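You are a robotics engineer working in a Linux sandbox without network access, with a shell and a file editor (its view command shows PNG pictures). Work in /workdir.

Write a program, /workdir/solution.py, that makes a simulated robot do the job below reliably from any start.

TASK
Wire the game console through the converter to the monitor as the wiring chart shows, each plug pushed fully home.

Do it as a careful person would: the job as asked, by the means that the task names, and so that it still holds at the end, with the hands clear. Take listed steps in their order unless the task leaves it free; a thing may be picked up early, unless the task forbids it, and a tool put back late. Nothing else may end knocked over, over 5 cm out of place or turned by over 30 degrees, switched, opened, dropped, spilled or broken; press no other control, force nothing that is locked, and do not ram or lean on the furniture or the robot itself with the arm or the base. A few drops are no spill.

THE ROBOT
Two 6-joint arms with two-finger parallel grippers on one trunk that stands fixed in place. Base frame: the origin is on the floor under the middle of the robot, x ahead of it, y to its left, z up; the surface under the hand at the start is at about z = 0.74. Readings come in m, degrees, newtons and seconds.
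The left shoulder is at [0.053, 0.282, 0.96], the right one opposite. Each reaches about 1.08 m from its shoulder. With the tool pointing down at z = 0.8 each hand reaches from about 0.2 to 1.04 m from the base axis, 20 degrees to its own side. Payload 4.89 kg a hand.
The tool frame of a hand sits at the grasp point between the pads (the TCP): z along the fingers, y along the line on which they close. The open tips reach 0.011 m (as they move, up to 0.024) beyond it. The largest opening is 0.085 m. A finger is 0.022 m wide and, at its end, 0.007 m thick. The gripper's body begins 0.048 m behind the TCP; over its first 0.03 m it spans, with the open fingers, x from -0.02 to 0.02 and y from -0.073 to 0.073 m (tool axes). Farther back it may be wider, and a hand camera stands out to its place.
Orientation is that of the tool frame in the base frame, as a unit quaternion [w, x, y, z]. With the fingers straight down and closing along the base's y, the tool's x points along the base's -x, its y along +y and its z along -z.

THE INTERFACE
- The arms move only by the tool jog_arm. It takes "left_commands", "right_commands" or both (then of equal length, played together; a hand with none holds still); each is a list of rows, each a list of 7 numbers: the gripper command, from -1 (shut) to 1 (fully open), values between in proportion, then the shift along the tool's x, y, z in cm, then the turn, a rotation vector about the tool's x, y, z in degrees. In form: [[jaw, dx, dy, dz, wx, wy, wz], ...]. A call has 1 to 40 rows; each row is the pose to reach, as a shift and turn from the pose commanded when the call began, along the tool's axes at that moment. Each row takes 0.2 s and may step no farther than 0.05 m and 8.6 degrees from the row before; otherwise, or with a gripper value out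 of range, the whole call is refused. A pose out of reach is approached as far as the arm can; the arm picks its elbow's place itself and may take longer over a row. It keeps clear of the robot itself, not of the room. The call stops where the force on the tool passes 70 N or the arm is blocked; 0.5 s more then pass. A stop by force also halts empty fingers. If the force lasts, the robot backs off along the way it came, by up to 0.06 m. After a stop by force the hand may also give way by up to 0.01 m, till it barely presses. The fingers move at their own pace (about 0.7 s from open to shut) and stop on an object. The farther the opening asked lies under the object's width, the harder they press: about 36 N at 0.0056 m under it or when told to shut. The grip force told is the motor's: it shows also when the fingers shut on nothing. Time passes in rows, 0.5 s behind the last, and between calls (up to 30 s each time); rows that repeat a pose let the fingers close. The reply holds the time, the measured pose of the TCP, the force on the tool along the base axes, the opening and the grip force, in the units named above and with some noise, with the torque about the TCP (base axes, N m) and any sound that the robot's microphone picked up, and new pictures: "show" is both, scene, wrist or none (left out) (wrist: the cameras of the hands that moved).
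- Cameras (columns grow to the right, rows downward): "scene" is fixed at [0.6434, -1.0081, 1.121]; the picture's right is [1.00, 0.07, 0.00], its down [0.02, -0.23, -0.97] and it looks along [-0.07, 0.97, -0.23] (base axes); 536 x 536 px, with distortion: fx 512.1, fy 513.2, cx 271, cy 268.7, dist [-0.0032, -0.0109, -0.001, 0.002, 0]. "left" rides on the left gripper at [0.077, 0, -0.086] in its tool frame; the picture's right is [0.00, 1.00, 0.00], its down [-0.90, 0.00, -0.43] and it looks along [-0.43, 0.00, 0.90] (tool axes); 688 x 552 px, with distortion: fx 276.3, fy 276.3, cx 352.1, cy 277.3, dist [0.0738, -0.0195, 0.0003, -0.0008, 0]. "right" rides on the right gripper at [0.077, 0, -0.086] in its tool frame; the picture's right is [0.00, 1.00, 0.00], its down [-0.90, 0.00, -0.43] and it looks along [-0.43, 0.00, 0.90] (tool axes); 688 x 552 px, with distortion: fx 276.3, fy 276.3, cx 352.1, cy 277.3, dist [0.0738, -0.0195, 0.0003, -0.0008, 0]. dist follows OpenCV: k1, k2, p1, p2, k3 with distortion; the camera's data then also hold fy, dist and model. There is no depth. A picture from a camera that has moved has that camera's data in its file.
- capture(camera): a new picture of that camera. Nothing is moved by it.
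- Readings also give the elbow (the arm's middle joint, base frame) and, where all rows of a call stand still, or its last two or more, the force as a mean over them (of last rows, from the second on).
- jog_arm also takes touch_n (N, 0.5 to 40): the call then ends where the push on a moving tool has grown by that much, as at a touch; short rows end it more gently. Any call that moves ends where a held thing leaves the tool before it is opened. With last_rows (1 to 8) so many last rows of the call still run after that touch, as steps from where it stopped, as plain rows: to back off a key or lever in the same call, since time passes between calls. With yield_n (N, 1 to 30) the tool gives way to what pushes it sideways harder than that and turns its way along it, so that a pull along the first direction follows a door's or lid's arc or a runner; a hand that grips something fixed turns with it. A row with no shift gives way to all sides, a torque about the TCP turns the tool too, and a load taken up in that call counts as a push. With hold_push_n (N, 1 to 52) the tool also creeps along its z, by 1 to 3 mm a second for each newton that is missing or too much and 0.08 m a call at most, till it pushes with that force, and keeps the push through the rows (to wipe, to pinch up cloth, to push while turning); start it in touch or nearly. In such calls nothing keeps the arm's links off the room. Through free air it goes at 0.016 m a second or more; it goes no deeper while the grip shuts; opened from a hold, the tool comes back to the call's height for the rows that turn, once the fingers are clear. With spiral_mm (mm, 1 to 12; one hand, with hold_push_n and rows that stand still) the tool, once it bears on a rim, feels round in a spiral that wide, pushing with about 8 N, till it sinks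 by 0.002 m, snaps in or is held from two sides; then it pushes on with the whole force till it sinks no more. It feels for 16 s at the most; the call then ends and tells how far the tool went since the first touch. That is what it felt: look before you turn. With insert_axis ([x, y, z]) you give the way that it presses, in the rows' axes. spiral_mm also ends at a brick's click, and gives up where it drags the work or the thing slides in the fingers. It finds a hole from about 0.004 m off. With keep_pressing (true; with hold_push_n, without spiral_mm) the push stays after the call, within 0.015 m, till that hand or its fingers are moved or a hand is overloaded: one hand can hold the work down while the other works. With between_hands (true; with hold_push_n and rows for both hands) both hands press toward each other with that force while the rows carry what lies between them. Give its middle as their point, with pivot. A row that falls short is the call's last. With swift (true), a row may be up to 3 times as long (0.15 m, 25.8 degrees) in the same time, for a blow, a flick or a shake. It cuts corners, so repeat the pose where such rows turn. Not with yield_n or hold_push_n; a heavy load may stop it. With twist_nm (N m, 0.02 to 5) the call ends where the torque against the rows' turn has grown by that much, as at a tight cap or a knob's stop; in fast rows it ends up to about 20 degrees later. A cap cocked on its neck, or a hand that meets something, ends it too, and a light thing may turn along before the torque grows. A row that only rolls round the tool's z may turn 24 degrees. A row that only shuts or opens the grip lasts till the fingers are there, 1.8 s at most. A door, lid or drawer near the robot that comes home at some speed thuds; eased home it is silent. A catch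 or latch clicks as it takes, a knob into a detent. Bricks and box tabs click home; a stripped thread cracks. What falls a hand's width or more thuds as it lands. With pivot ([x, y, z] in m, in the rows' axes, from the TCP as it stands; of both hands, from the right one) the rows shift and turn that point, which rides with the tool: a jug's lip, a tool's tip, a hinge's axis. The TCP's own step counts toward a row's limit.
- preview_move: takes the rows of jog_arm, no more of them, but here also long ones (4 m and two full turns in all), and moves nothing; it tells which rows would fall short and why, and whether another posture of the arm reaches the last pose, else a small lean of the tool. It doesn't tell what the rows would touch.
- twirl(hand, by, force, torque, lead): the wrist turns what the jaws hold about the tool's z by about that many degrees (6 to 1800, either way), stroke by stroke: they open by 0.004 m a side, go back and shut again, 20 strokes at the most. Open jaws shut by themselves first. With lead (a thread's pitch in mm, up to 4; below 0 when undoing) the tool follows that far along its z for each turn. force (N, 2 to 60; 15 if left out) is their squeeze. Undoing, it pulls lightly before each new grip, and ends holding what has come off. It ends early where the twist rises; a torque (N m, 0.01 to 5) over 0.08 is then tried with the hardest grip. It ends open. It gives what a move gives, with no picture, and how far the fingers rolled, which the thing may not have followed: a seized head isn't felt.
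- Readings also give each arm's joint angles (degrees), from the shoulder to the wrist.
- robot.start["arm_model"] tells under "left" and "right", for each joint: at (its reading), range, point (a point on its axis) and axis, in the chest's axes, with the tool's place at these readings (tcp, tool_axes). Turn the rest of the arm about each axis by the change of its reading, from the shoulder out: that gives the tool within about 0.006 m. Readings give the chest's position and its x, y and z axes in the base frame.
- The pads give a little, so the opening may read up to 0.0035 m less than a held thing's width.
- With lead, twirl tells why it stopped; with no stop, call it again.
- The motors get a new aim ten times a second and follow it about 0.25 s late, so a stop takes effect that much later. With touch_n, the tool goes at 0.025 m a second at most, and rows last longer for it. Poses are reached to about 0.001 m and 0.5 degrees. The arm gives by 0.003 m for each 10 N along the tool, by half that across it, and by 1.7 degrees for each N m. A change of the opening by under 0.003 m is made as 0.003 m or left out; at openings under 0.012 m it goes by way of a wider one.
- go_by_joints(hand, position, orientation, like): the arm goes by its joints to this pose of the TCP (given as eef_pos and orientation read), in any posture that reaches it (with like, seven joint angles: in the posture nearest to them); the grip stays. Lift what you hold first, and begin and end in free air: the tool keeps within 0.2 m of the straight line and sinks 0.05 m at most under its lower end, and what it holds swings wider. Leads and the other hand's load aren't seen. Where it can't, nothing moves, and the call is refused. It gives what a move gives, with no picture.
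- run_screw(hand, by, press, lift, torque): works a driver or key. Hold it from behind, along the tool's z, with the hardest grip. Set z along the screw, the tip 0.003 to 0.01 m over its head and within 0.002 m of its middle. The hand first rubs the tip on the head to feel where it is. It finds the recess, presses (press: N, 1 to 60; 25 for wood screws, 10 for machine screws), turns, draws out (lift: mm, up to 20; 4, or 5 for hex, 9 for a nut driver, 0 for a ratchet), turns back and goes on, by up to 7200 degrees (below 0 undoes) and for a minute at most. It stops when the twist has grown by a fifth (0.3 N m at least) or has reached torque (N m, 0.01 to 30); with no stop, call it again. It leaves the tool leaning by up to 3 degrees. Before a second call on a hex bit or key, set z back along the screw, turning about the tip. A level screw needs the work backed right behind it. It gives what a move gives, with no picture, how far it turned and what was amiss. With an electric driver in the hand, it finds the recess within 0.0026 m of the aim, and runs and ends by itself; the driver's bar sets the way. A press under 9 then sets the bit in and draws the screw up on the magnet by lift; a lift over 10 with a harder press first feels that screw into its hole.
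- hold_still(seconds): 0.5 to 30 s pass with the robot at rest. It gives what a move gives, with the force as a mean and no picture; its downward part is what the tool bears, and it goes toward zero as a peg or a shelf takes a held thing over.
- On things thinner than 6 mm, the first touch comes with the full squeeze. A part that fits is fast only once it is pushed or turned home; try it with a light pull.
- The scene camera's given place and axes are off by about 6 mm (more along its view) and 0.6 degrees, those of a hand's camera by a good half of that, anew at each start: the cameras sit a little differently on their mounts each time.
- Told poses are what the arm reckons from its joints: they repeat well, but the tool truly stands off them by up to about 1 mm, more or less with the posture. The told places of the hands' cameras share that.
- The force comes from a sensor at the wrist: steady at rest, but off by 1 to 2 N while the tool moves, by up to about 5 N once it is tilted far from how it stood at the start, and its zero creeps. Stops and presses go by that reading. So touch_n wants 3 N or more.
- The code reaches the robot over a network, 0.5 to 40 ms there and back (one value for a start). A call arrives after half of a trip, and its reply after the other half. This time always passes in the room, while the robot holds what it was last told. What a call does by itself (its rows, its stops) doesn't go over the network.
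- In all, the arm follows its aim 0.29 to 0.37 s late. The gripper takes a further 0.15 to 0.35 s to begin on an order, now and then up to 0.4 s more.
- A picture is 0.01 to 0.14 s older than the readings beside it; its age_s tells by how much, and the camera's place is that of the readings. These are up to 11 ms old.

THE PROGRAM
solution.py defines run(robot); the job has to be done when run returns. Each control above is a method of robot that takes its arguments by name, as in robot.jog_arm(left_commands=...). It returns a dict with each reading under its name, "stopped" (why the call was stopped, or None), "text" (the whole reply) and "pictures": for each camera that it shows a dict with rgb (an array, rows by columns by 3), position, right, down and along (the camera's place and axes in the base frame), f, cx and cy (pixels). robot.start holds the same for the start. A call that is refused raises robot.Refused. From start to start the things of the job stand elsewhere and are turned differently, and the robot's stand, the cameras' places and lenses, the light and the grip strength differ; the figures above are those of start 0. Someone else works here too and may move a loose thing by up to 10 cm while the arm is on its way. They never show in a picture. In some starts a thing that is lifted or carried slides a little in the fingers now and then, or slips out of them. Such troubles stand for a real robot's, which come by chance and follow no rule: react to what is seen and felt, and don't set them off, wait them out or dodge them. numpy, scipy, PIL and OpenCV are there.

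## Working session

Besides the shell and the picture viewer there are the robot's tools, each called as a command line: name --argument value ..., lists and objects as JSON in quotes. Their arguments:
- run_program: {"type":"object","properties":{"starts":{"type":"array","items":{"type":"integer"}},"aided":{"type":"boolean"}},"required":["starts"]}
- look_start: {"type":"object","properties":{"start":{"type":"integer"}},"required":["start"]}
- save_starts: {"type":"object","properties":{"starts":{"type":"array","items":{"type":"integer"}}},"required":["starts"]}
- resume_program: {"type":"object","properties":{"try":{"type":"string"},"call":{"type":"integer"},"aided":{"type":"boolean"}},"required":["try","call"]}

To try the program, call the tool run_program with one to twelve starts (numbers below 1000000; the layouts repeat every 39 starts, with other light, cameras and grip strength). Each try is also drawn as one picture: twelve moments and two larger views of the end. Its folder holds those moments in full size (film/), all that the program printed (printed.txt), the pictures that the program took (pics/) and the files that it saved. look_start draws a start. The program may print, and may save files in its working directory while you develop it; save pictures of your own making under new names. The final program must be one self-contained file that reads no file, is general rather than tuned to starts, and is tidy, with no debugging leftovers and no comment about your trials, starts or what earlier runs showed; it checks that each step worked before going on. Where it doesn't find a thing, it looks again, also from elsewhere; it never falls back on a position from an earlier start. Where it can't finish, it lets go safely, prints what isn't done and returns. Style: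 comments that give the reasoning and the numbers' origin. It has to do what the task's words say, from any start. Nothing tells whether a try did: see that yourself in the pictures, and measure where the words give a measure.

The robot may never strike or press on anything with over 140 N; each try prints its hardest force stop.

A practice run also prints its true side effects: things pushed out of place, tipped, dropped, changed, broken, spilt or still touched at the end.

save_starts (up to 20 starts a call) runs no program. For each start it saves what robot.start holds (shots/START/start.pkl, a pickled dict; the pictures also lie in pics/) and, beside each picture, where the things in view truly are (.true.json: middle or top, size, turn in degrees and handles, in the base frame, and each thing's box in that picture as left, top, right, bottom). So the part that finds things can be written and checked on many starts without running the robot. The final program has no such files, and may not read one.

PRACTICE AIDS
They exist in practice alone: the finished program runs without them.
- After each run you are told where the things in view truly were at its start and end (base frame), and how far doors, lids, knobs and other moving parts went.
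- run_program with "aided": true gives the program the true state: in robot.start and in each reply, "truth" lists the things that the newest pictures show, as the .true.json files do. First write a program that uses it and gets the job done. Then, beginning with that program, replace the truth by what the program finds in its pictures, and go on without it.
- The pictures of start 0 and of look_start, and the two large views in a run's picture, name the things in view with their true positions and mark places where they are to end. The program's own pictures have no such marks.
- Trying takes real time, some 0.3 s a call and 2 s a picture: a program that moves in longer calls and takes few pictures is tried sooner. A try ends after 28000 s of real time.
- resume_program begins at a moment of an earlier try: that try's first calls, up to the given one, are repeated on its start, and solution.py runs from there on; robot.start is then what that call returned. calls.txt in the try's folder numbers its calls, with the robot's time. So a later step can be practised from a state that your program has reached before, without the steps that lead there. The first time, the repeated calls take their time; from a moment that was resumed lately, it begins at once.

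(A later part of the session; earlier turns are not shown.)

```bash
cd /workdir && ls && wc -l src/*.py && cat build.sh && cat src/p0_head.py src/p1_hand.py
```

```text
body.py
build.sh
lg
lib0.py
mv.py
pics
runs
shots
sm
sol.py
solution.py
src
start0
tools
view
   85 src/dev.py
   66 src/p0_head.py
  167 src/p1_hand.py
  147 src/p2_things.py
  249 src/p3_see.py
  192 src/p4_arm.py
  674 src/p5_job.py
   18 src/x1.py
   17 src/x2.py
   28 src/x3.py
   17 src/x4.py
   14 src/xh.py
 1674 total
#!/bin/bash
# build.sh [dev-part]: concatenates the parts
cd /workdir; cat src/p[0-9]*.py > sol.py
if [ -n "$1" ]; then cat sol.py "$@" > solution.py; fi
"""Wire the game console through the converter to the monitor.

Lengths are in millimetres and angles in degrees, in the robot's base frame
unless a comment says otherwise.
"""
import contextlib
import functools
import itertools
from dataclasses import dataclass, replace

import cv2
import numpy as np
from PIL import Image, ImageDraw, ImageFont
from scipy import fft, ndimage, optimize, spatial
from scipy.spatial.transform import Rotation

TABLE = 740.0   # height of the bench top
UP = np.array([0.0, 0.0, 1.0])


# ------------------------------------------------------------------ geometry

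def ahead(heading):
    """Level unit vector of a heading (0 is the base's x, 90 its y)."""
    return np.array([np.cos(np.radians(heading)), np.sin(np.radians(heading)), 0.0])


def bearing(vector):
    return np.degrees(np.arctan2(vector[1], vector[0]))


def wrap(angle):
    return (angle + 180.0) % 360.0 - 180.0


def at_height(point, z):
    return np.array([point[0], point[1], z], float)


def turn(axes, angles):
    return Rotation.from_euler(axes, angles, degrees=True).as_matrix()


def lattice(*ranges):
    """All combinations of the given values, one to a row."""
    return np.stack(np.meshgrid(*ranges, indexing='ij'), -1).reshape(-1, len(ranges))


def disc(radius):
    size = 2 * int(round(radius)) + 1
    return cv2.getStructuringElement(cv2.MORPH_ELLIPSE, (size, size))


def grown(mask, radius):
    return cv2.dilate(mask.astype(np.uint8), disc(radius)) > 0


def sample(image, pixels, outside=0.0):
    """Values of a one-channel picture at (column, row) places."""
    return ndimage.map_coordinates(image, [pixels[..., 1], pixels[..., 0]],
                                   order=1, cval=outside)


def tempered(misfits, scale):
    """Misfits flattened beyond a scale, so that outliers do not pull a fit."""
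    return np.sign(misfits) * scale * np.sqrt(np.log1p((misfits / scale) ** 2))


# ------------------------------------------------- the gripper and its camera

FULL_OPENING = 85.0


def tip_reach(opening):
    """How far the fingertips stand beyond the TCP: 24 when shut, less as they
    swing out on links of 57.15 that are upright at an opening of 9.8."""
    return 24.0 - 57.15 + np.sqrt(57.15 ** 2 - (opening / 2 - 4.9) ** 2)


def gripper_parts(opening):
    """The gripper as convex parts, each an array of corners in the tool frame."""
    half, tip = opening / 2, tip_reach(opening)
    inner = np.array([half + 7.8, tip - 47.5])   # the finger's two hinges
    outer = inner + [17.9, -6.5]
    swing = np.radians(41.1) - np.arcsin((half - 4.9) / 57.15)
    elbow = [30.6 + 31.7 * np.cos(swing - 0.12), -86.6 + 31.7 * np.sin(swing - 0.12)]
    ring = np.array([ahead(a)[:2] for a in range(0, 360, 45)])

    def link(a, b, radius):
        return np.vstack([a + radius * ring, b + radius * ring])

    def slab(y0, y1, z0, z1):
        return lattice([y0, y1], [z0, z1])

    side = [(slab(half, half + 7.5, tip - 37.5, tip), 11),         # pad
            (slab(half + 7, half + 14, tip - 45, tip - 7), 7.5),   # finger's back
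            (link(inner, outer, 8), 9),
            (link([12.7, -80], inner, 7.5), 17.5),
            (link(elbow, outer, 8), 13.5),
            (slab(0, 15, -90, -49), 11.5),                         # palm
            (np.array([[0, -55], [15, -56], [38, -72], [38, -90], [0, -90]]), 19)]
    return [np.array([[x, sign * y, z] for y, z in outline for x in (-depth, depth)], float)
            for outline, depth in side for sign in (1, -1)]


class Camera:
    """A lens at a place; its axes are the picture's right, down and along."""

    def __init__(self, picture, place, axes):
        self.place, self.axes = place, axes
        self.matrix = np.array([[picture['f'], 0, picture['cx']],
                                [0, picture.get('fy', picture['f']), picture['cy']],
                                [0, 0, 1]])
        self.distortion = np.array(picture.get('dist', np.zeros(5)), float)
        self.shape = picture['rgb'].shape[:2]

    def project(self, points):
        """Pixels of points; those behind or far beside the lens land far outside."""
        seen = (points - self.place) @ self.axes
        depth = np.maximum(seen[..., 2], 1.0)
        x, y = seen[..., 0] / depth, seen[..., 1] / depth
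        k1, k2, p1, p2, k3 = self.distortion
        r2 = np.minimum(x * x + y * y, 3.0)   # the polynomial holds to the corners only
        gain = 1 + r2 * (k1 + r2 * (k2 + r2 * k3))
        u = x * gain + 2 * p1 * x * y + p2 * (r2 + 2 * x * x)
        v = y * gain + 2 * p2 * x * y + p1 * (r2 + 2 * y * y)
        return np.stack([u, v], -1) * np.diag(self.matrix)[:2] + self.matrix[:2, 2]

    def rays(self, pixels):
        flat = cv2.undistortPoints(np.asarray(pixels, float).reshape(-1, 1, 2),
                                   self.matrix, self.distortion).reshape(-1, 2)
        return np.c_[flat, np.ones(len(flat))] @ self.axes.T

    def all_rays(self):
        return self.rays(lattice(*map(np.arange, self.shape))[:, ::-1]).astype(np.float32)

    def on_level(self, pixel, z):
        """Where the ray of a pixel meets the level plane at height z."""
        ray = self.rays(pixel)[0]
        return self.place + ray * (z - self.place[2]) / min(ray[2], -1e-3)

    def resample(self, image, points):
        """The picture's values at a two-dimensional grid of points."""
        pixels = np.clip(self.project(points), -9, 9999).astype(np.float32)
        return cv2.remap(image, pixels, None, cv2.INTER_LINEAR)

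    def cover(self, parts):
        """Mask of the pixels that small convex parts cover."""
        mask = np.zeros(self.shape, np.uint8)
        for corners in parts:
            pixels = np.clip(self.project(corners), -4000, 4000).astype(np.int32)
            cv2.fillConvexPoly(mask, cv2.convexHull(pixels), 1)
        return mask > 0


# Straight edges of the open gripper's outline as its camera sees it (tool frame,
# side of positive y): the pad's end, its lower and its far edge, and two
# edges of the palm. The background lies to the right of each as it runs.
OUTLINE = np.array([[[11.0, 48.0, 7.2], [11.0, 43.0, 7.2]],
                    [[7.0, 42.45, 10.15], [-6.0, 42.45, 10.15]],
                    [[-10.65, 42.5, 5.0], [-10.65, 42.5, -22.0]],
                    [[11.0, 13.5, -49.35], [11.0, 8.5, -49.35]],
                    [[10.95, 6.3, -49.72], [10.86, 1.3, -51.02]]])
MOUNT_PLACE = np.array([76.8, 0.0, -86.2])   # the camera's nominal place and axes
MOUNT_AXES = turn('zy', [90, -25.48])


def calibrate_mount(pictures):
    """The camera's true place and axes in the tool frame, from pictures with
    the fingers open. The told ones are off by some 3 mm, twice what a socket
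    forgives; the gripper's own outline fixes them to a few tenths."""
    points, tangents = [], []
    for (start, end), count in zip(OUTLINE, (5, 8, 14, 8, 8)):
        for mirror in (np.array([1, 1, 1]), np.array([1, -1, 1])):
            steps = (np.arange(count)[:, None] + 0.5) / count
            points.append((start + steps * (end - start)) * mirror)
            tangents.append(np.tile((end - start) * mirror * mirror[1], (count, 1)))
    points, tangents = np.vstack(points), np.vstack(tangents)

    def mounted(error):
        twist = Rotation.from_rotvec(error[3:6], degrees=True).as_matrix()
        return Camera(pictures[0], MOUNT_PLACE + error[:3], MOUNT_AXES @ twist)

    camera = mounted(np.zeros(6))
    along = camera.project(points + 0.01 * tangents) - camera.project(points)
    outward = along[:, ::-1] * [-1, 1] / np.linalg.norm(along, axis=1)[:, None]
    greys = [ndimage.gaussian_filter(p['rgb'].mean(2), 0.7) for p in pictures]

    # First the shift with the best dark-to-bright step all round the outline.
    shifts = lattice(np.arange(-8, 8.1, 0.8), np.arange(-6.4, 6.5, 0.8), np.arange(-11, 11.1, 1.0))
    pixels = camera.project(points - shifts[:, None])
    contrast = 0
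    for grey in greys:
        soft = ndimage.gaussian_filter(np.sqrt(grey), 1.2)
        step = sample(soft, pixels + 3 * outward) - sample(soft, pixels - 3 * outward)
        contrast = contrast + np.clip(step, -1, 3).sum(1)
    error = np.r_[shifts[np.argmax(contrast)], np.zeros(4)]

    # Then all six freedoms, and a seventh for blur that fattens the outline.
    spread = np.array([2.4, 1.8, 3.5, 0.22, 0.22, 0.22, 0.2])
    for reach in (5.0, 3.5, 2.0):
        pixels = mounted(error).project(points)
        offsets = np.arange(-reach, reach + 0.01, 0.25)
        lines = pixels[:, None] + offsets[:, None] * outward[:, None]
        edges, weights = [], []
        for grey in greys:
            slope = sample(grey, lines + outward[:, None]) - sample(grey, lines - outward[:, None])
            peak, height = slope.argmax(1), slope.max(1)
            crest = np.maximum(slope - height[:, None] / 2, 0) * (abs(offsets - offsets[peak, None]) < 2)
            edges.append(pixels + outward * (crest @ offsets / (crest.sum(1) + 1e-9))[:, None])
            weights.append((height > 18) & (peak > 0) & (peak < len(offsets) - 1))
        edges, weights = np.array(edges), np.array(weights) / (0.2 * np.sqrt(len(greys)))

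        def misfit(trial):
            gaps = ((edges - mounted(trial).project(points)) * outward).sum(-1) - trial[6]
            return np.r_[(tempered(gaps, 0.5) * weights).ravel(), trial / spread]

        error = optimize.least_squares(misfit, error).x
    camera = mounted(error)
    return camera.place, camera.axes


class View(Camera):
    """A picture of a hand camera, placed by the tool's pose and the mount."""

    def __init__(self, picture, tcp, tool_axes, mount, opening):
        super().__init__(picture, tcp + tool_axes @ mount[0], tool_axes @ mount[1])
        self.tcp, self.tool_axes, self.opening = tcp, tool_axes, opening
        self.rgb = picture['rgb'].astype(np.float32)
        own = self.cover([tcp + part @ tool_axes.T for part in gripper_parts(opening)])
        self.clear = ~grown(own, 3)   # where the hand is not in the way
        self.colours = lead_colours(self.rgb, self.clear)
```

```bash
cd /workdir && cat src/p2_things.py src/p3_see.py
```

```text
# ----------------------------------------------------------------- the things

@dataclass(frozen=True)
class Kind:
    """A kind of plug. Its frame sits in the middle of the body's front face,
    with x towards the metal tip."""
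    name: str
    colour: str
    width: float
    height: float
    straight: float    # length of the body with parallel sides
    length: float      # of the whole body, which tapers behind that
    tail: float        # width at the body's rear end
    tip: float         # length of the metal tip
    mouth: tuple       # width and height of the socket that takes it
    round: bool = False

    def section(self, x, width, height):
        if self.round or width < 8:
            corners = np.array([ahead(a)[:2] for a in range(0, 360, 30)])
        else:   # flat bodies have bevelled edges
            corners = np.vstack([lattice([-1, 1], [-0.7, 0.7]), lattice([-0.88, 0.88], [-1, 1])])
        return np.c_[np.full(len(corners), x), corners * [width / 2, height / 2]]

    def parts(self):
        """The body and the sleeve round the cord, as convex parts."""
        body = [self.section(0, self.width, self.height),
                self.section(-self.straight, self.width, self.height),
                self.section(-self.length, self.tail, 0.75 * self.height)]
        sleeve = [self.section(-self.length, 6.5, 6.5), self.section(-self.length - 12, 4, 4)]
        return [np.vstack(body), np.vstack(sleeve)]


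VIDEO = Kind('video', 'blue', 34, 15, 26, 37, 20, 6.5, (17.5, 8.5))
JACK = Kind('sound', 'green', 11.3, 11.3, 24, 30, 8.5, 13.7, (4, 4), round=True)
BARREL = Kind('round power', 'red', 11.3, 11.3, 24, 30, 8.5, 9, (6.3, 6.3), round=True)
USB = Kind('flat power', 'red', 17, 10, 21.5, 30.5, 9.5, 8.5, (12.5, 5))
SCREEN = Kind('screen', 'black', 21, 11, 21.5, 30.5, 12, 8.3, (14.7, 5))
KINDS = (VIDEO, JACK, BARREL, USB, SCREEN)
COLOURS = ('blue', 'green', 'red', 'black')


@dataclass(frozen=True)
class Socket:
    label: str
    offset: float        # to the right of the front's middle
    label_width: float
    kind: Kind


@dataclass(frozen=True)
class Model:
    """A device: the sockets on its front and the boxes that it fills, each as
    (left, right, front, back, top) from the middle of the front's foot."""
    name: str
    sockets: tuple
    boxes: tuple


SOCKET_HEIGHT, LABEL_HEIGHT, LETTER_SIZE = 34.3, 48.5, 5.6   # above the bench
CONSOLE = Model('console', (Socket('PHONES', -62.3, 34.3, JACK),
                            Socket('SOUND OUT', -8.0, 44.2, JACK),
                            Socket('VIDEO OUT', 56.0, 44.0, VIDEO)),
                ((-100, 100, 0, 250, 69),))
CONVERTER = Model('converter', (Socket('VIDEO IN', -50.2, 35.5, VIDEO),
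                                Socket('5 V IN', 5.7, 22.7, BARREL),
                                Socket('SCREEN OUT', 53.7, 44.2, SCREEN)),
                  ((-85, 85, 0, 101, 63), (-35, 50, 45, 82, 80), (-97, 97, -2, 112, 12)))
MONITOR = Model('monitor', (Socket('5 V OUT', -84.0, 32.0, USB),
                            Socket('INPUT A', -28.0, 32.6, SCREEN),
                            Socket('INPUT B', 28.0, 32.6, SCREEN),
                            Socket('SOUND IN', 84.0, 39.0, JACK)),
                ((-114, 114, 0, 150, 62), (-114, 114, 90, 150, 226)))
MODELS = (CONSOLE, CONVERTER, MONITOR)
# The converter is screwed to the bench, so the bench's top and the wall behind
# it (with a light switch that stands out) are boxes measured from the converter.
BENCH = Model('bench', (), ((-355, 385, -305, 335, 0),))
WALL = Model('wall', (), ((-1500, 1500, 320, 900, 1500),))

# The wiring chart, a row for each lead.
CHART = {'blue': ((CONSOLE, 'VIDEO OUT'), (CONVERTER, 'VIDEO IN')),
         'green': ((CONSOLE, 'SOUND OUT'), (MONITOR, 'SOUND IN')),
         'red': ((CONVERTER, '5 V IN'), (MONITOR, '5 V OUT')),
         'black': ((CONVERTER, 'SCREEN OUT'), (MONITOR, 'INPUT B'))}


@dataclass(eq=False)
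class Device:
    """Where a device stands: the middle of its front's foot, and the heading
    in which plugs go in."""
    model: Model
    origin: np.ndarray
    heading: float
    score: float = 0.0   # how well the front matched when last seen
    shown: float = 0.0   # and how much of it was in view

    @property
    def axes(self):
        """To the right, up and into the device, one to a row."""
        return np.array([ahead(self.heading - 90), UP, ahead(self.heading)])

    def point(self, right, height, depth=0.0):
        return self.origin + np.stack(np.broadcast_arrays(right, height, depth), -1) @ self.axes

    def mouth(self, socket):
        return self.point(socket.offset, SOCKET_HEIGHT)

    def bounds(self):
        return [(np.array([left, 0, front]), np.array([right, top, back]))
                for left, right, front, back, top in self.model.boxes]

    def distance(self, points):
        """How far points lie from the device (0 inside it)."""
        local = (points - self.origin) @ self.axes.T
        return np.min([np.linalg.norm(local - np.clip(local, low, high), axis=-1) for low, high in self.bounds()], 0)

    def hides(self, view, margin=2.0):
        """Mask of the pixels whose rays meet the device."""
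        start = (view.place - self.origin) @ self.axes.T
        pace = 1 / (self.axes @ view.all_rays.T + 1e-9)
        mask = False
        for low, high in self.bounds():
            a, b = (low - margin - start)[:, None] * pace, (high + margin - start)[:, None] * pace
            mask = mask | (np.maximum(np.minimum(a, b).max(0), 0) < np.maximum(a, b).min(0))
        return mask.reshape(view.shape)


@dataclass(eq=False)
class Plug:
    """Where a plug is: the middle of its body's front face and its heading."""
    kind: Kind
    front: np.ndarray
    heading: float
    score: float = 0.0

    def point(self, forward, left=0.0):
        axes = np.array([ahead(self.heading), ahead(self.heading + 90)])
        return self.front + np.stack(np.broadcast_arrays(forward, left), -1) @ axes

    @property
    def middle(self):
        return self.point(-self.kind.length / 2)

    def parts(self):
        return [self.front + part @ turn('z', self.heading).T for part in self.kind.parts()]


# ------------------------------------------------------------ finding devices

FACE_GRAIN = 0.25                      # a drawn front has pixels of this size
FACE_TOP, FACE_BOTTOM = 55.0, 26.0     # and spans these heights


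def face_reach(model):
    return max(abs(s.offset) + s.label_width / 2 for s in model.sockets) + 4


@functools.lru_cache
def drawn_face(model):
    """The front as it should look, 1 for ink: each socket with its label above."""
    reach = face_reach(model)
    face = Image.new('L', (round(2 * reach / FACE_GRAIN), round((FACE_TOP - FACE_BOTTOM) / FACE_GRAIN)))
    font = ImageFont.load_default(60)

    def box(offset, height, size):
        return [round(v / FACE_GRAIN) for v in (reach + offset - size[0] / 2, FACE_TOP - height - size[1] / 2, *size)]

    for socket in model.sockets:
        words = Image.new('L', (600, 100))
        ImageDraw.Draw(words).text((10, 10), socket.label, 255, font, stroke_width=1.5)
        x, y, w, h = box(socket.offset, LABEL_HEIGHT, (socket.label_width, LETTER_SIZE))
        face.paste(words.crop(words.getbbox()).resize((w, h)), (x, y))
        x, y, w, h = box(socket.offset, SOCKET_HEIGHT, socket.kind.mouth)
        draw = ImageDraw.Draw(face)
        (draw.ellipse if socket.kind.round else draw.rectangle)((x, y, x + w - 1, y + h - 1), 200)
    return np.asarray(face, np.float32) / 255


def face_samples(model, step, blur):
    """Offsets and heights of a grid on the front, and the blurred ink there."""
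    reach = face_reach(model)
    right, height = np.meshgrid(np.arange(-reach + 1, reach - 1, step[0]),
                                np.arange(FACE_TOP - 1, FACE_BOTTOM + 1, -step[1]))
    soft = ndimage.gaussian_filter(drawn_face(model), np.array(blur)[::-1] / FACE_GRAIN)
    return right, height, sample(soft, np.stack([reach + right, FACE_TOP - height], -1) / FACE_GRAIN - 0.5)


def ink(view, hidden, size):
    """How much darker than its surroundings each pixel is, for marks up to size
    pixels thick, and where that can be told: not on the hand, a lead or what is hidden."""
    grey = view.rgb.mean(2)
    paper = cv2.morphologyEx(cv2.GaussianBlur(grey, (0, 0), 1), cv2.MORPH_CLOSE, disc(size / 2))
    tinted = sum(view.colours[c] for c in COLOURS if c != 'black') > 0.5
    known = (view.clear & ~hidden & ~grown(tinted, 1)).astype(np.float32)
    return np.clip(1 - grey / (paper + 1), 0, 0.7) * known, known


def fit_device(view, hidden, device, taken):
    """Shift and turn a device until its drawn front matches the picture best.
    The score is their correlation; taken are the sockets that plugs hide."""
    offset = device.point(0, LABEL_HEIGHT) - view.place
    pixel = np.linalg.norm(offset) / view.matrix[0, 0]
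    facing = offset @ ahead(device.heading) / np.linalg.norm(offset)
    if facing < 0.2:
        return replace(device, score=0.0)
    marks, known = ink(view, hidden, 11 / pixel + 2)

    def moved(change):
        return replace(device, origin=device.point(change[0], 0, change[1]), heading=device.heading + change[2])

    change = np.zeros(3)
    for blur, stride in ((1.6, 1.5), (0.5, 0.4)):
        across = np.hypot(blur, 0.7 * pixel)
        right, height, wanted = face_samples(device.model, (across, 1.0), (across, across / facing))
        soft = cv2.GaussianBlur(marks, (0, 0), blur / pixel)
        free = np.ones(right.shape, bool)
        for socket in taken:
            free &= (abs(right - socket.offset) > socket.kind.width / 2 + 10) | (height > LABEL_HEIGHT - 4)
        weight = free * sample(known, view.project(moved(change).point(right, height)))
        shown = (weight * wanted).sum() / (free * wanted).sum()
        if shown < 0.15:
            return replace(device, score=0.0)
        weight /= weight.sum()
        wanted = wanted - (weight * wanted).sum()

        def mismatch(trial):
            seen = sample(soft, view.project(moved(trial).point(right, height)))
            seen -= (weight * seen).sum()
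            return -(weight * seen * wanted).sum() / np.sqrt(
                ((weight * seen ** 2).sum() + 0.01 ** 2) * (weight * wanted ** 2).sum())

        best = optimize.minimize(mismatch, change, method='Nelder-Mead', options={
            'initial_simplex': change + stride * np.vstack([np.zeros(3), np.eye(3)]), 'xatol': 0.03, 'fatol': 1e-3})
        change = best.x
    return replace(moved(change), score=-best.fun, shown=shown)


def search_devices(view, hidden, models, centre, radius, headings, taken):
    """The best match of each model's front within a radius of a place and at
    the given headings. For each height on a front, the picture's ink is laid
    on the level plane of that height; a front is then a row in all these maps."""
    grain, rise = 2.0, 3.0
    pixel = np.linalg.norm(at_height(centre, TABLE) - view.place) / view.matrix[0, 0]
    marks = cv2.GaussianBlur(ink(view, hidden, 12 / pixel + 2)[0], (0, 0), 1.2 / pixel)
    half = int((radius + 120) / grain)
    steps = np.arange(-half, half + 1) * grain
    level = at_height(centre, TABLE) + np.dstack([*np.meshgrid(steps, steps), np.zeros((len(steps),) * 2)])
    faces = {model: face_samples(model, (grain, rise), (1.8, 2.2)) for model in models}
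    maps = [view.resample(marks, level + height * UP) for height in faces[models[0]][1][:, 0]]
    size = cv2.getOptimalDFTSize(len(steps))
    within = np.hypot(*np.meshgrid(steps, steps)) <= radius
    found = {model: [] for model in models}
    for heading in headings:
        axes = np.array([ahead(heading - 90), ahead(heading)])[:, :2].T
        warp = np.c_[axes, half - axes @ [half, half]]
        rows = np.array([cv2.warpAffine(m, warp, m.shape, flags=cv2.INTER_LINEAR | cv2.WARP_INVERSE_MAP) for m in maps])
        spectrum, mean, power = fft.rfft(rows, size), rows.mean(0), (rows ** 2).mean(0)
        for model, (right, _, wanted) in faces.items():
            wanted = (wanted - wanted.mean()) / (wanted.std() * wanted.size)
            count = wanted.shape[1]
            match = fft.irfft(np.einsum('hyk,hk->yk', spectrum, fft.rfft(wanted, size).conj()), size)
            match = np.roll(match, count // 2, 1)[:, :len(steps)]
            spread = cv2.blur(power, (count, 1)) - cv2.blur(mean, (count, 1)) ** 2
            match = within * match / np.sqrt(np.maximum(spread, 0) + 0.012 ** 2)
            row, column = np.unravel_index(match.argmax(), match.shape)
            origin = (at_height(centre, TABLE) + steps[row] * ahead(heading)
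                      + (steps[column] - right[0, count // 2]) * ahead(heading - 90))
            found[model].append(Device(model, origin, heading, match[row, column]))
    best = {}
    for model, guesses in found.items():
        rivals = []
        for guess in sorted(guesses, key=lambda d: -d.score):
            if len(rivals) < 3 and all(np.linalg.norm(guess.origin - d.origin) > 15 for d in rivals):
                rivals.append(guess)
        best[model] = max((fit_device(view, hidden, d, taken[model]) for d in rivals),
                          key=lambda d: d.score * min(1.0, 0.4 + d.shown))
    return best


# -------------------------------------------------------------- finding plugs

def ramp(values, low, high):
    return np.clip((values - low) / (high - low), 0, 1)


def lead_colours(rgb, clear):
    """How surely each pixel shows a lead of each colour, from 0 to 1.
    Tints are log ratios to the bench, the commonest thing in view, which
    takes out the camera's colour cast; each ramp lies midway between two classes."""
    smooth = cv2.GaussianBlur(rgb, (0, 0), 0.6) + 12   # keeps grain in the dark from reading as tint
    grey = smooth.mean(2)
    bench = np.median(smooth[clear & (grey > np.percentile(grey[clear], 40))], axis=0)
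    red, green, blue = np.log(smooth / bench).transpose(2, 0, 1)
    cool, leafy = blue - red, green - (red + blue) / 2
    shares = {'blue': ramp(cool, 0.45, 0.75) * ramp(leafy, 0.35, 0.2),
              'green': ramp(leafy, 0.15, 0.4) * ramp(green - red, 0.1, 0.3),
              'red': ramp(red - green, 0.35, 0.7)}
    # Shadows on the bench get as dark as the sheen on a black plug, but are warmer.
    small = cv2.resize(grey, None, fx=0.25, fy=0.25, interpolation=cv2.INTER_AREA)
    around = cv2.resize(cv2.morphologyEx(small, cv2.MORPH_CLOSE, disc(10)), grey.shape[::-1])
    limit = 0.36 + 0.24 * ramp(cool, -0.15, 0.12)
    tinted = cv2.dilate(np.minimum(2 * sum(shares.values()), 1), disc(1))
    shares['black'] = ramp(grey / around - limit, 0.06, -0.06) * (1 - tinted)
    return {colour: (share * clear).astype(np.float32) for colour, share in shares.items()}


def evidence(view, colour, hidden):
    """+1 where a pixel has a lead's colour, -1 where it has not, and 0 where
    that cannot be told: behind the hand, a device or another lead."""
    others = sum(view.colours[c] for c in COLOURS if c != colour and c != 'black')
    others = cv2.dilate(np.minimum(others, 1), disc(1))
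    own = view.colours[colour]
    return ((own - (1 - own) * (1 - others)) * (view.clear & ~hidden)).astype(np.float32)


def match_outline(view, signs, parts, slack):
    """Slide the outline of a plug's parts over the evidence by up to slack mm.
    Returns the best score (1 if the outline is filled and nothing of that
    colour lies round it) and the shift in pixels."""
    body = parts[0].mean(0)
    pixel = (body - view.place) @ view.axes[:, 2] / view.matrix[0, 0]
    if pixel < 0.1:
        return -1.0, np.zeros(2)
    rim, play = int(np.ceil(2.5 / pixel)), int(np.ceil(slack / pixel))
    hulls = [cv2.convexHull(view.project(part).astype(np.float32))[:, 0] for part in parts]
    low = np.floor(np.vstack(hulls).min(0)) - rim
    size = (np.ceil(np.vstack(hulls).max(0)) + rim + 1 - low).astype(int)
    if size.max() > 400:
        return -1.0, np.zeros(2)
    layers = []
    for hull in hulls:   # drawn four times too fine, for smooth edges
        fine = np.zeros(4 * size[::-1], np.uint8)
        cv2.fillConvexPoly(fine, np.round((hull - low) * 4 + 1.5).astype(np.int32), 255)
        layers.append(cv2.resize(fine, size, interpolation=cv2.INTER_AREA) / np.float32(255))
    inside = np.maximum(*layers)
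    around = np.maximum(cv2.dilate(layers[0], disc(rim)) - inside, 0)
    pattern = (inside / inside.sum() - around / around.sum()) / 2
    patch = cv2.warpAffine(signs, np.c_[np.eye(2), play - low], size + 2 * play, flags=cv2.INTER_NEAREST)
    scores = cv2.matchTemplate(patch, pattern, cv2.TM_CCORR)
    crest = np.maximum(scores - scores.max() + 0.04, 0)
    return scores.max(), np.array(ndimage.center_of_mass(crest))[::-1] - play


def fit_plug(view, signs, plug, turns, slack):
    """The best match of a plug among turns about its middle, within slack mm."""
    results = []
    for angle in turns:
        trial = replace(plug, heading=wrap(plug.heading + angle))
        trial.front = plug.middle + plug.kind.length / 2 * ahead(trial.heading)
        trial.score, shift = match_outline(view, signs, trial.parts(), slack)
        trial.front += view.on_level(view.project(plug.middle) + shift, plug.front[2]) - plug.middle
        results.append(trial)
    return max(results, key=lambda p: p.score)


def distinct(plugs):
    """The plugs, the clearest first, without those that are a clearer one over again."""
    kept = []
    for plug in sorted(plugs, key=lambda p: -p.score):
        if all(p.kind.colour != plug.kind.colour or np.linalg.norm(p.middle - plug.middle) > 0.9 * p.kind.width
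               for p in kept):
            kept.append(plug)
    return kept


def find_plugs(view, hidden, bench):
    """The plugs that lie on the bench in a picture, the clearest first. A plug is
    a stretch of a lead's colour that is much wider than the cord, yet no wide patch."""
    grain = 2.0
    left, right, front, back, _ = bench.model.boxes[0]
    across, depth = np.meshgrid(np.arange(left, right, grain), np.arange(front, back, grain))
    level = bench.point(across, 6, depth)
    plugs = []
    for colour in COLOURS:
        signs = evidence(view, colour, hidden)
        shares = view.resample(view.colours[colour] * ~hidden, level)
        dense = cv2.GaussianBlur(shares, (0, 0), 4 / grain)
        promise = (dense > 0.5) * (dense - 0.6 * cv2.GaussianBlur(shares, (0, 0), 14 / grain))
        for _ in range(9):
            spot = np.unravel_index(promise.argmax(), promise.shape)
            if promise[spot] < 0.3:
                break
            fits = []
            for kind in (k for k in KINDS if k.colour == colour):
                plug = Plug(kind, at_height(level[spot], TABLE + kind.height / 2) + [kind.length / 2, 0, 0], 0.0)
                plug = fit_plug(view, signs, plug, np.arange(0, 360, 15), 14)
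                plug = fit_plug(view, signs, plug, (-8, -4, 0, 4, 8, 172, 176, 180, 184, 188), 5)
                fits.append(fit_plug(view, signs, plug, np.arange(-3, 3.1, 1), 2))
            plug = max(fits, key=lambda p: p.score)
            promise[np.linalg.norm(level - level[spot], axis=-1) < 14] = 0
            if plug.score > 0.5:
                promise[np.linalg.norm(level - plug.middle, axis=-1) < max(plug.kind.width, 25) * 0.7] = 0
                plugs.append(plug)
    return distinct(plugs)
```

```bash
cd /workdir && cat src/p4_arm.py src/dev.py
```

```text
# ------------------------------------------------------------------- the arms

FLIP = np.diag([-1.0, 1.0, -1.0])
GIVE = 0.3   # mm that the arm gives way for each newton


class Setback(Exception):
    """A step did not work and has to be tried afresh."""


@dataclass(frozen=True, eq=False)
class Pose:
    """A pose of the tool. At lean 0 the fingers point down, the camera is behind
    them and a held plug points along the heading; a lean swings the fingertips
    ahead. Headings are not wrapped, since the wrist has an end stop."""
    place: np.ndarray
    heading: float
    lean: float = 0.0
    roll: float = 0.0

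    @property
    def axes(self):
        return turn('ZYX', [self.heading, -self.lean, self.roll]) @ FLIP

    def moved(self, forward=0.0, left=0.0, up=0.0):
        shift = forward * ahead(self.heading) + left * ahead(self.heading + 90) + up * UP
        return replace(self, place=self.place + shift)

    def at_least(self, height):
        """The same pose, raised if the TCP is less than this high above the bench."""
        return replace(self, place=at_height(self.place, max(self.place[2], TABLE + height)))

    def towards(self, other, share):
        return Pose(*((1 - share) * a + share * b for a, b in zip(vars(self).values(), vars(other).values())))

    def angle_to(self, other):
        return np.linalg.norm([self.heading - other.heading, self.lean - other.lean, self.roll - other.roll])


class Arm:
    """One arm: its readings, its reach and its moves."""

    def __init__(self, robot, side):
        self.robot, self.side = robot, side
        model = robot.start['arm_model'][side]
        chest, chest_axes = 1000 * np.array(robot.start['chest position']), np.array(robot.start['chest axes'])
        self.rest = np.array(model['at'])
        self.limits = np.array(model['range'])
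        self.pivots = chest + 1000 * np.array(model['point']) @ chest_axes
        self.shafts = np.array(model['axis']) @ chest_axes
        self.base = self.pivots[0]
        self.pose, self.pops = Pose(self.base, 0.0), 0
        self.read(robot.start)
        self.first_pose = self.aim = self.pose
        self.arrivals = 1   # how many readings the estimate of the aim rests on
        self.jaw = 1.0
        # Parked, the hand is drawn back to its own shoulder and swung 45 degrees outward.
        heading = bearing(self.pose.place - self.base) + 45 * np.sign(self.base[1])
        self.parked = Pose(at_height(self.base + 290 * ahead(heading), TABLE + 400), heading)
        self.parked_points = np.vstack([self.skeleton(self.parked), self.parked.place])
        self.mount, self.open_pictures = None, [robot.start['pictures'][side]]

    def read(self, reply):
        self.reply = reply
        axes = Rotation.from_quat(np.roll(reply[self.side + '_orientation'], -1)).as_matrix()
        heading, pitch, roll = Rotation.from_matrix(axes @ FLIP).as_euler('ZYX', degrees=True)
        self.pose = Pose(1000 * np.array(reply[self.side + '_eef_pos']),
                         self.pose.heading + wrap(heading - self.pose.heading), -pitch, roll)
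        self.force = np.array(reply[self.side + '_force'])
        self.opening = 1000 * reply[self.side + '_grip_width']
        self.snapped = 'snap' in str(reply.get('heard'))   # a plug going home
        self.pops += str(reply.get('heard')).count('pop')  # a plug coming out

    def swing(self, pose):
        """By how much the arm turns on its base from the start to a pose."""
        return wrap(bearing(pose.place - self.base) - bearing(self.first_pose.place - self.base))

    def unwrapped(self, pose):
        """The same pose with the heading that is nearest the middle of the wrist's range."""
        middle = self.first_pose.heading + self.swing(pose) - self.rest[6] * self.shafts[6, 2]
        return replace(pose, heading=middle + wrap(pose.heading - middle))

    def eased(self, pose, shift):
        """A pose shifted towards the middle of the arm's range, 550 from its base."""
        outward = at_height(pose.place - self.base, 0)
        reach = np.linalg.norm(outward)
        return replace(pose, place=pose.place + np.sign(550 - reach) * shift * outward / reach)

    def near(self, pose):
        """The same pose with the heading that takes the least turn from here."""
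        return replace(pose, heading=self.aim.heading + wrap(pose.heading - self.aim.heading))

    def skeleton(self, pose):
        """Points along the middle of the forearm and wrist with the tool at a pose,
        or None if the arm does not get there with some play left in each joint."""
        swing, angles = self.swing(pose), self.rest.copy()
        angles[0] += swing * self.shafts[0, 2]
        angles[6] += (pose.heading - self.first_pose.heading - swing) * self.shafts[6, 2]
        wanted = pose.axes @ self.first_pose.axes.T
        for _ in range(15):   # Newton's method; a radian of the tool's turn counts as 200 mm
            steps = Rotation.from_rotvec(self.shafts * (angles - self.rest)[:, None], degrees=True).as_matrix()
            axes, shift, joints, shafts = np.eye(3), np.zeros(3), [], []
            for pivot, shaft, step in zip(self.pivots, self.shafts, steps):
                joints.append(axes @ pivot + shift)
                shafts.append(axes @ shaft)
                axes = axes @ step
                shift = joints[-1] - axes @ pivot
            tcp = axes @ self.first_pose.place + shift
            miss = np.r_[pose.place - tcp, 200 * Rotation.from_matrix(wanted @ axes.T).as_rotvec()]
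            if np.linalg.norm(miss) < 0.5:
                break
            slopes = np.c_[np.cross(shafts, tcp - joints), 200 * np.array(shafts)].T
            change = np.degrees(np.linalg.lstsq(slopes, miss, rcond=None)[0])
            angles += change * min(1.0, 25 / abs(change).max())
        else:
            return None
        play = np.delete(np.minimum(angles - self.limits[:, 0], self.limits[:, 1] - angles), 2)   # the third is rigid
        if (play < 2).any() or not 18 < angles[3] < 155:   # neither stretched out nor folded onto itself
            return None
        return np.vstack([np.linspace(joints[3], joints[4], 6), joints[5:]])

    def move(self, *poses, step=45.0, opening=None, **options):
        """Go through poses in rows of 0.2 s that are step mm and 7.5 degrees long at
        most. Returns False if the move was stopped or fell short."""
        if opening is not None:
            self.set_opening(opening)
        path, start = [], self.aim
        for end in poses:
            count = np.ceil(max(np.linalg.norm(end.place - start.place) / step, start.angle_to(end) / 7.5) - 0.01)
            path += [start.towards(end, share) for share in np.arange(1, count + 1) / count]
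            start = end
        while path:
            count = 1   # a call takes 40 rows, and its turns must stay under half a circle
            while count < min(len(path), 39) and self.aim.angle_to(path[count]) < 170:
                count += 1
            if not self.jog(path[:count] + [path[count - 1]], **options):
                return False
            path = path[count:]
        return True

    def jog(self, poses, **options):
        """One call. Its rows count from the arm's aim, which is not told. Each
        arrival in free air shows the aim to within a millimetre, so they are averaged."""
        axes, goal = self.aim.axes, poses[-1]
        rows = [[self.jaw, *((pose.place - self.aim.place) @ axes / 10).tolist(),
                 *Rotation.from_matrix(axes.T @ pose.axes).as_rotvec(degrees=True).tolist()] for pose in poses]
        try:
            self.read(self.robot.jog_arm(**{self.side + '_commands': rows}, **options))
        except self.robot.Refused as refusal:
            raise Setback(f'a move was refused ({refusal})') from refusal
        load = np.linalg.norm(self.force)
        arrived = (not self.reply['stopped'] and goal.angle_to(self.pose) < 3
                   and np.linalg.norm(goal.place - self.pose.place) < 3 + GIVE * load)
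        if not arrived or 'hold_push_n' in options:
            goal, self.arrivals = self.pose, 1
        elif load < 4 and goal is not self.aim:
            self.arrivals = min(self.arrivals + 1, 4)
            goal = goal.towards(self.pose, 1 / self.arrivals)
        self.aim = goal
        return arrived

    def set_opening(self, opening):
        self.jaw = float(np.clip(2 * opening / FULL_OPENING - 1, -1, 1))

    def grip(self, opening):
        """Only work the fingers; such a row lasts until they are there."""
        self.set_opening(opening)
        self.jog([self.aim])

    def look(self):
        """A picture at rest. The first ones with open fingers also calibrate the camera."""
        self.jog([self.aim] * 2, show='wrist')
        picture = self.reply['pictures'][self.side]
        fresh = self.opening > FULL_OPENING - 0.5 and len(self.open_pictures) < 4
        if fresh:
            self.open_pictures.append(picture)
        if fresh or self.mount is None:
            self.mount = calibrate_mount(self.open_pictures)
        return View(picture, self.pose.place, self.pose.axes, self.mount, self.opening)


@functools.lru_cache
def hand_points(opening):
    """Points all over the hand in the tool frame: the gripper, the camera's
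    housing, the box opposite it and the wrist above them."""
    parts = gripper_parts(opening) + [lattice([40, 100], [-22, 22], [-120, -85]),
                                      lattice([-55, -30], [-20, 20], [-125, -88]),
                                      lattice([-40, 40], [-40, 40], [-290, -100])]
    points = np.vstack([(part[:, None] + part[None]).reshape(-1, 3) / 2 for part in parts])
    return points[np.unique(np.round(points / 5), axis=0, return_index=True)[1]]


# ---- development hooks (not part of the final program)
import pickle as _pk, sys as _sys, traceback as _tb
_LOG = open('log.txt', 'w'); _V = []; _N = [0]; _T = [0]
_print = print
def log(*a):
    _print(f'[{_N[0]} t{_T[0]:.0f}]', *a, file=_LOG, flush=True)
def print(*a):
    log('PRINT', *a)
    if str(a[0]).startswith('Not done'): _print(*a)
def _r(x, n=1): return np.round(np.asarray(x, float), n).tolist()
def _f(x):
    if isinstance(x, Pose): return f'P{_r(x.place)} h{x.heading:.1f} l{x.lean:.1f}'
    if isinstance(x, Plug): return f'<{x.kind.name} {_r(x.front[:2])} h{x.heading:.0f} s{x.score:.2f}>'
    if isinstance(x, Device): return f'<{x.model.name} {_r(x.origin[:2])} h{x.heading:.1f} s{x.score:.2f} v{x.shown:.2f}>'
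    if isinstance(x, Hold): return f'H({x.kind.name} l{x.lean} {_r(x.front)})'
    if isinstance(x, View): return f'view{getattr(x, "n", "")}'
    if isinstance(x, Arm): return x.side
    if isinstance(x, (Kind, Model)): return x.name
    if isinstance(x, Socket): return x.label
    if isinstance(x, Wiring): return ''
    if isinstance(x, dict): return ' '.join(_f(v) for v in x.values())
    if isinstance(x, list) and x and isinstance(x[0], np.ndarray): return ''
    if isinstance(x, list) and x and isinstance(x[0], Device): return _f((x[0], x[-1]))
    if isinstance(x, (list, tuple, set)): return '(' + ' '.join(_f(v) for v in x) + ')'
    if isinstance(x, np.ndarray): return str(_r(x)) if x.size < 7 else 'arr'
    if isinstance(x, (float, np.floating)): return f'{x:.2f}'
    return str(x)
def _wrap(owner, name, args=True):
    g = globals()
    f = g.get(name) if owner is None else getattr(owner, name, None)
    if f is None: return
    def w(*a, **k):
        r = f(*a, **k); log(name, _f(a) if args else '', '->', _f(r)); return r
    if owner is None: g[name] = w
    else: setattr(owner, name, w)
for _n in 'next_port approach best_slide pick offset press_home note_plugs lay_down aim_at slide_path push_again check'.split(): _wrap(Wiring, _n, _n in ('push_again',))
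_wrap(None, 'search_devices', False)
_refit = Wiring.refit
def _refit2(self, view, model, held=()):
    b = self.devices[model]; r = _refit(self, view, model, held); log('refit', _f(b), '->', r, _f(self.devices[model])); return r
Wiring.refit = _refit2
_jog = Arm.jog
def _jog2(self, rows, **o):
    ok = _jog(self, rows, **o); r = self.reply; _N[0] += 1; _T[0] = r['t']
    f = self.force @ turn('z', self.pose.heading)
    log('  jog', self.side[0], len(rows), {k: (_r(v, 2) if not isinstance(v, str) else v) for k, v in o.items()} or '', _f(self.pose), 'F', _r(f), 'w', _r(self.opening), (r['stopped'] or '').split('): ', 1)[-1][:70],
        {k: v for k, v in r.items() if not k.startswith(('left', 'right', 'chest', 'stop')) and k not in ('t', 'text', 'stopped', 'pictures', 'truth')} or '', '' if ok or r['stopped'] else 'SHORT')
    return ok
Arm.jog = _jog2
_look = Arm.look
_JOB = [None]
def _look2(self):
    v = _look(self); v.n = len(_V); pic = self.reply['pictures'][self.side]; J = _JOB[0]
    cv2.imwrite(f'v{v.n:03d}.png', pic['rgb'][..., ::-1])
    _V.append(dict(pic={k: x for k, x in pic.items() if k != 'rgb'}, tcp=v.tcp, axes=v.tool_axes, mount=self.mount, w=v.opening, call=_N[0], by=_sys._getframe(1).f_code.co_name,
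                   side=self.side, pose=tuple(vars(self.pose).values()), truth=self.reply.get('truth'),
                   devices=[(d.model.name, d.origin, d.heading) for d in J.devices.values()], seated=[str(p) for p in J.seated]))
    _pk.dump(_V, open('views.pkl', 'wb')); log('VIEW', v.n, _V[-1]['by'])
    return v
Arm.look = _look2
_cl = Clutter.__init__
def _cl2(self, plug, view, hidden):
    _cl(self, plug, view, hidden); log('clutter', _f(plug), f'{self.at_grasp():.0f}')
Clutter.__init__ = _cl2
_work = Wiring.work
def _work2(self):
    r = _work(self)
    try:
        row = self.devices[CONVERTER]
        self.look_from(Pose(row.point(0, 270, -170), row.heading, 15)); self.look_from(Pose(row.point(0, 270, -60), row.heading, 62))
    except Exception as e: log('no last look', e)
    return r
Wiring.work = _work2
_init = Wiring.__init__
def _init2(self, robot):
    _init(self, robot); _JOB[0] = self
Wiring.__init__ = _init2
_run = run
def run(robot):
    try: _run(robot)
    except Exception:
        log(_tb.format_exc()); _print(_tb.format_exc()[-600:])
    _print('t', _T[0], 'seated', len(_JOB[0].seated))
```

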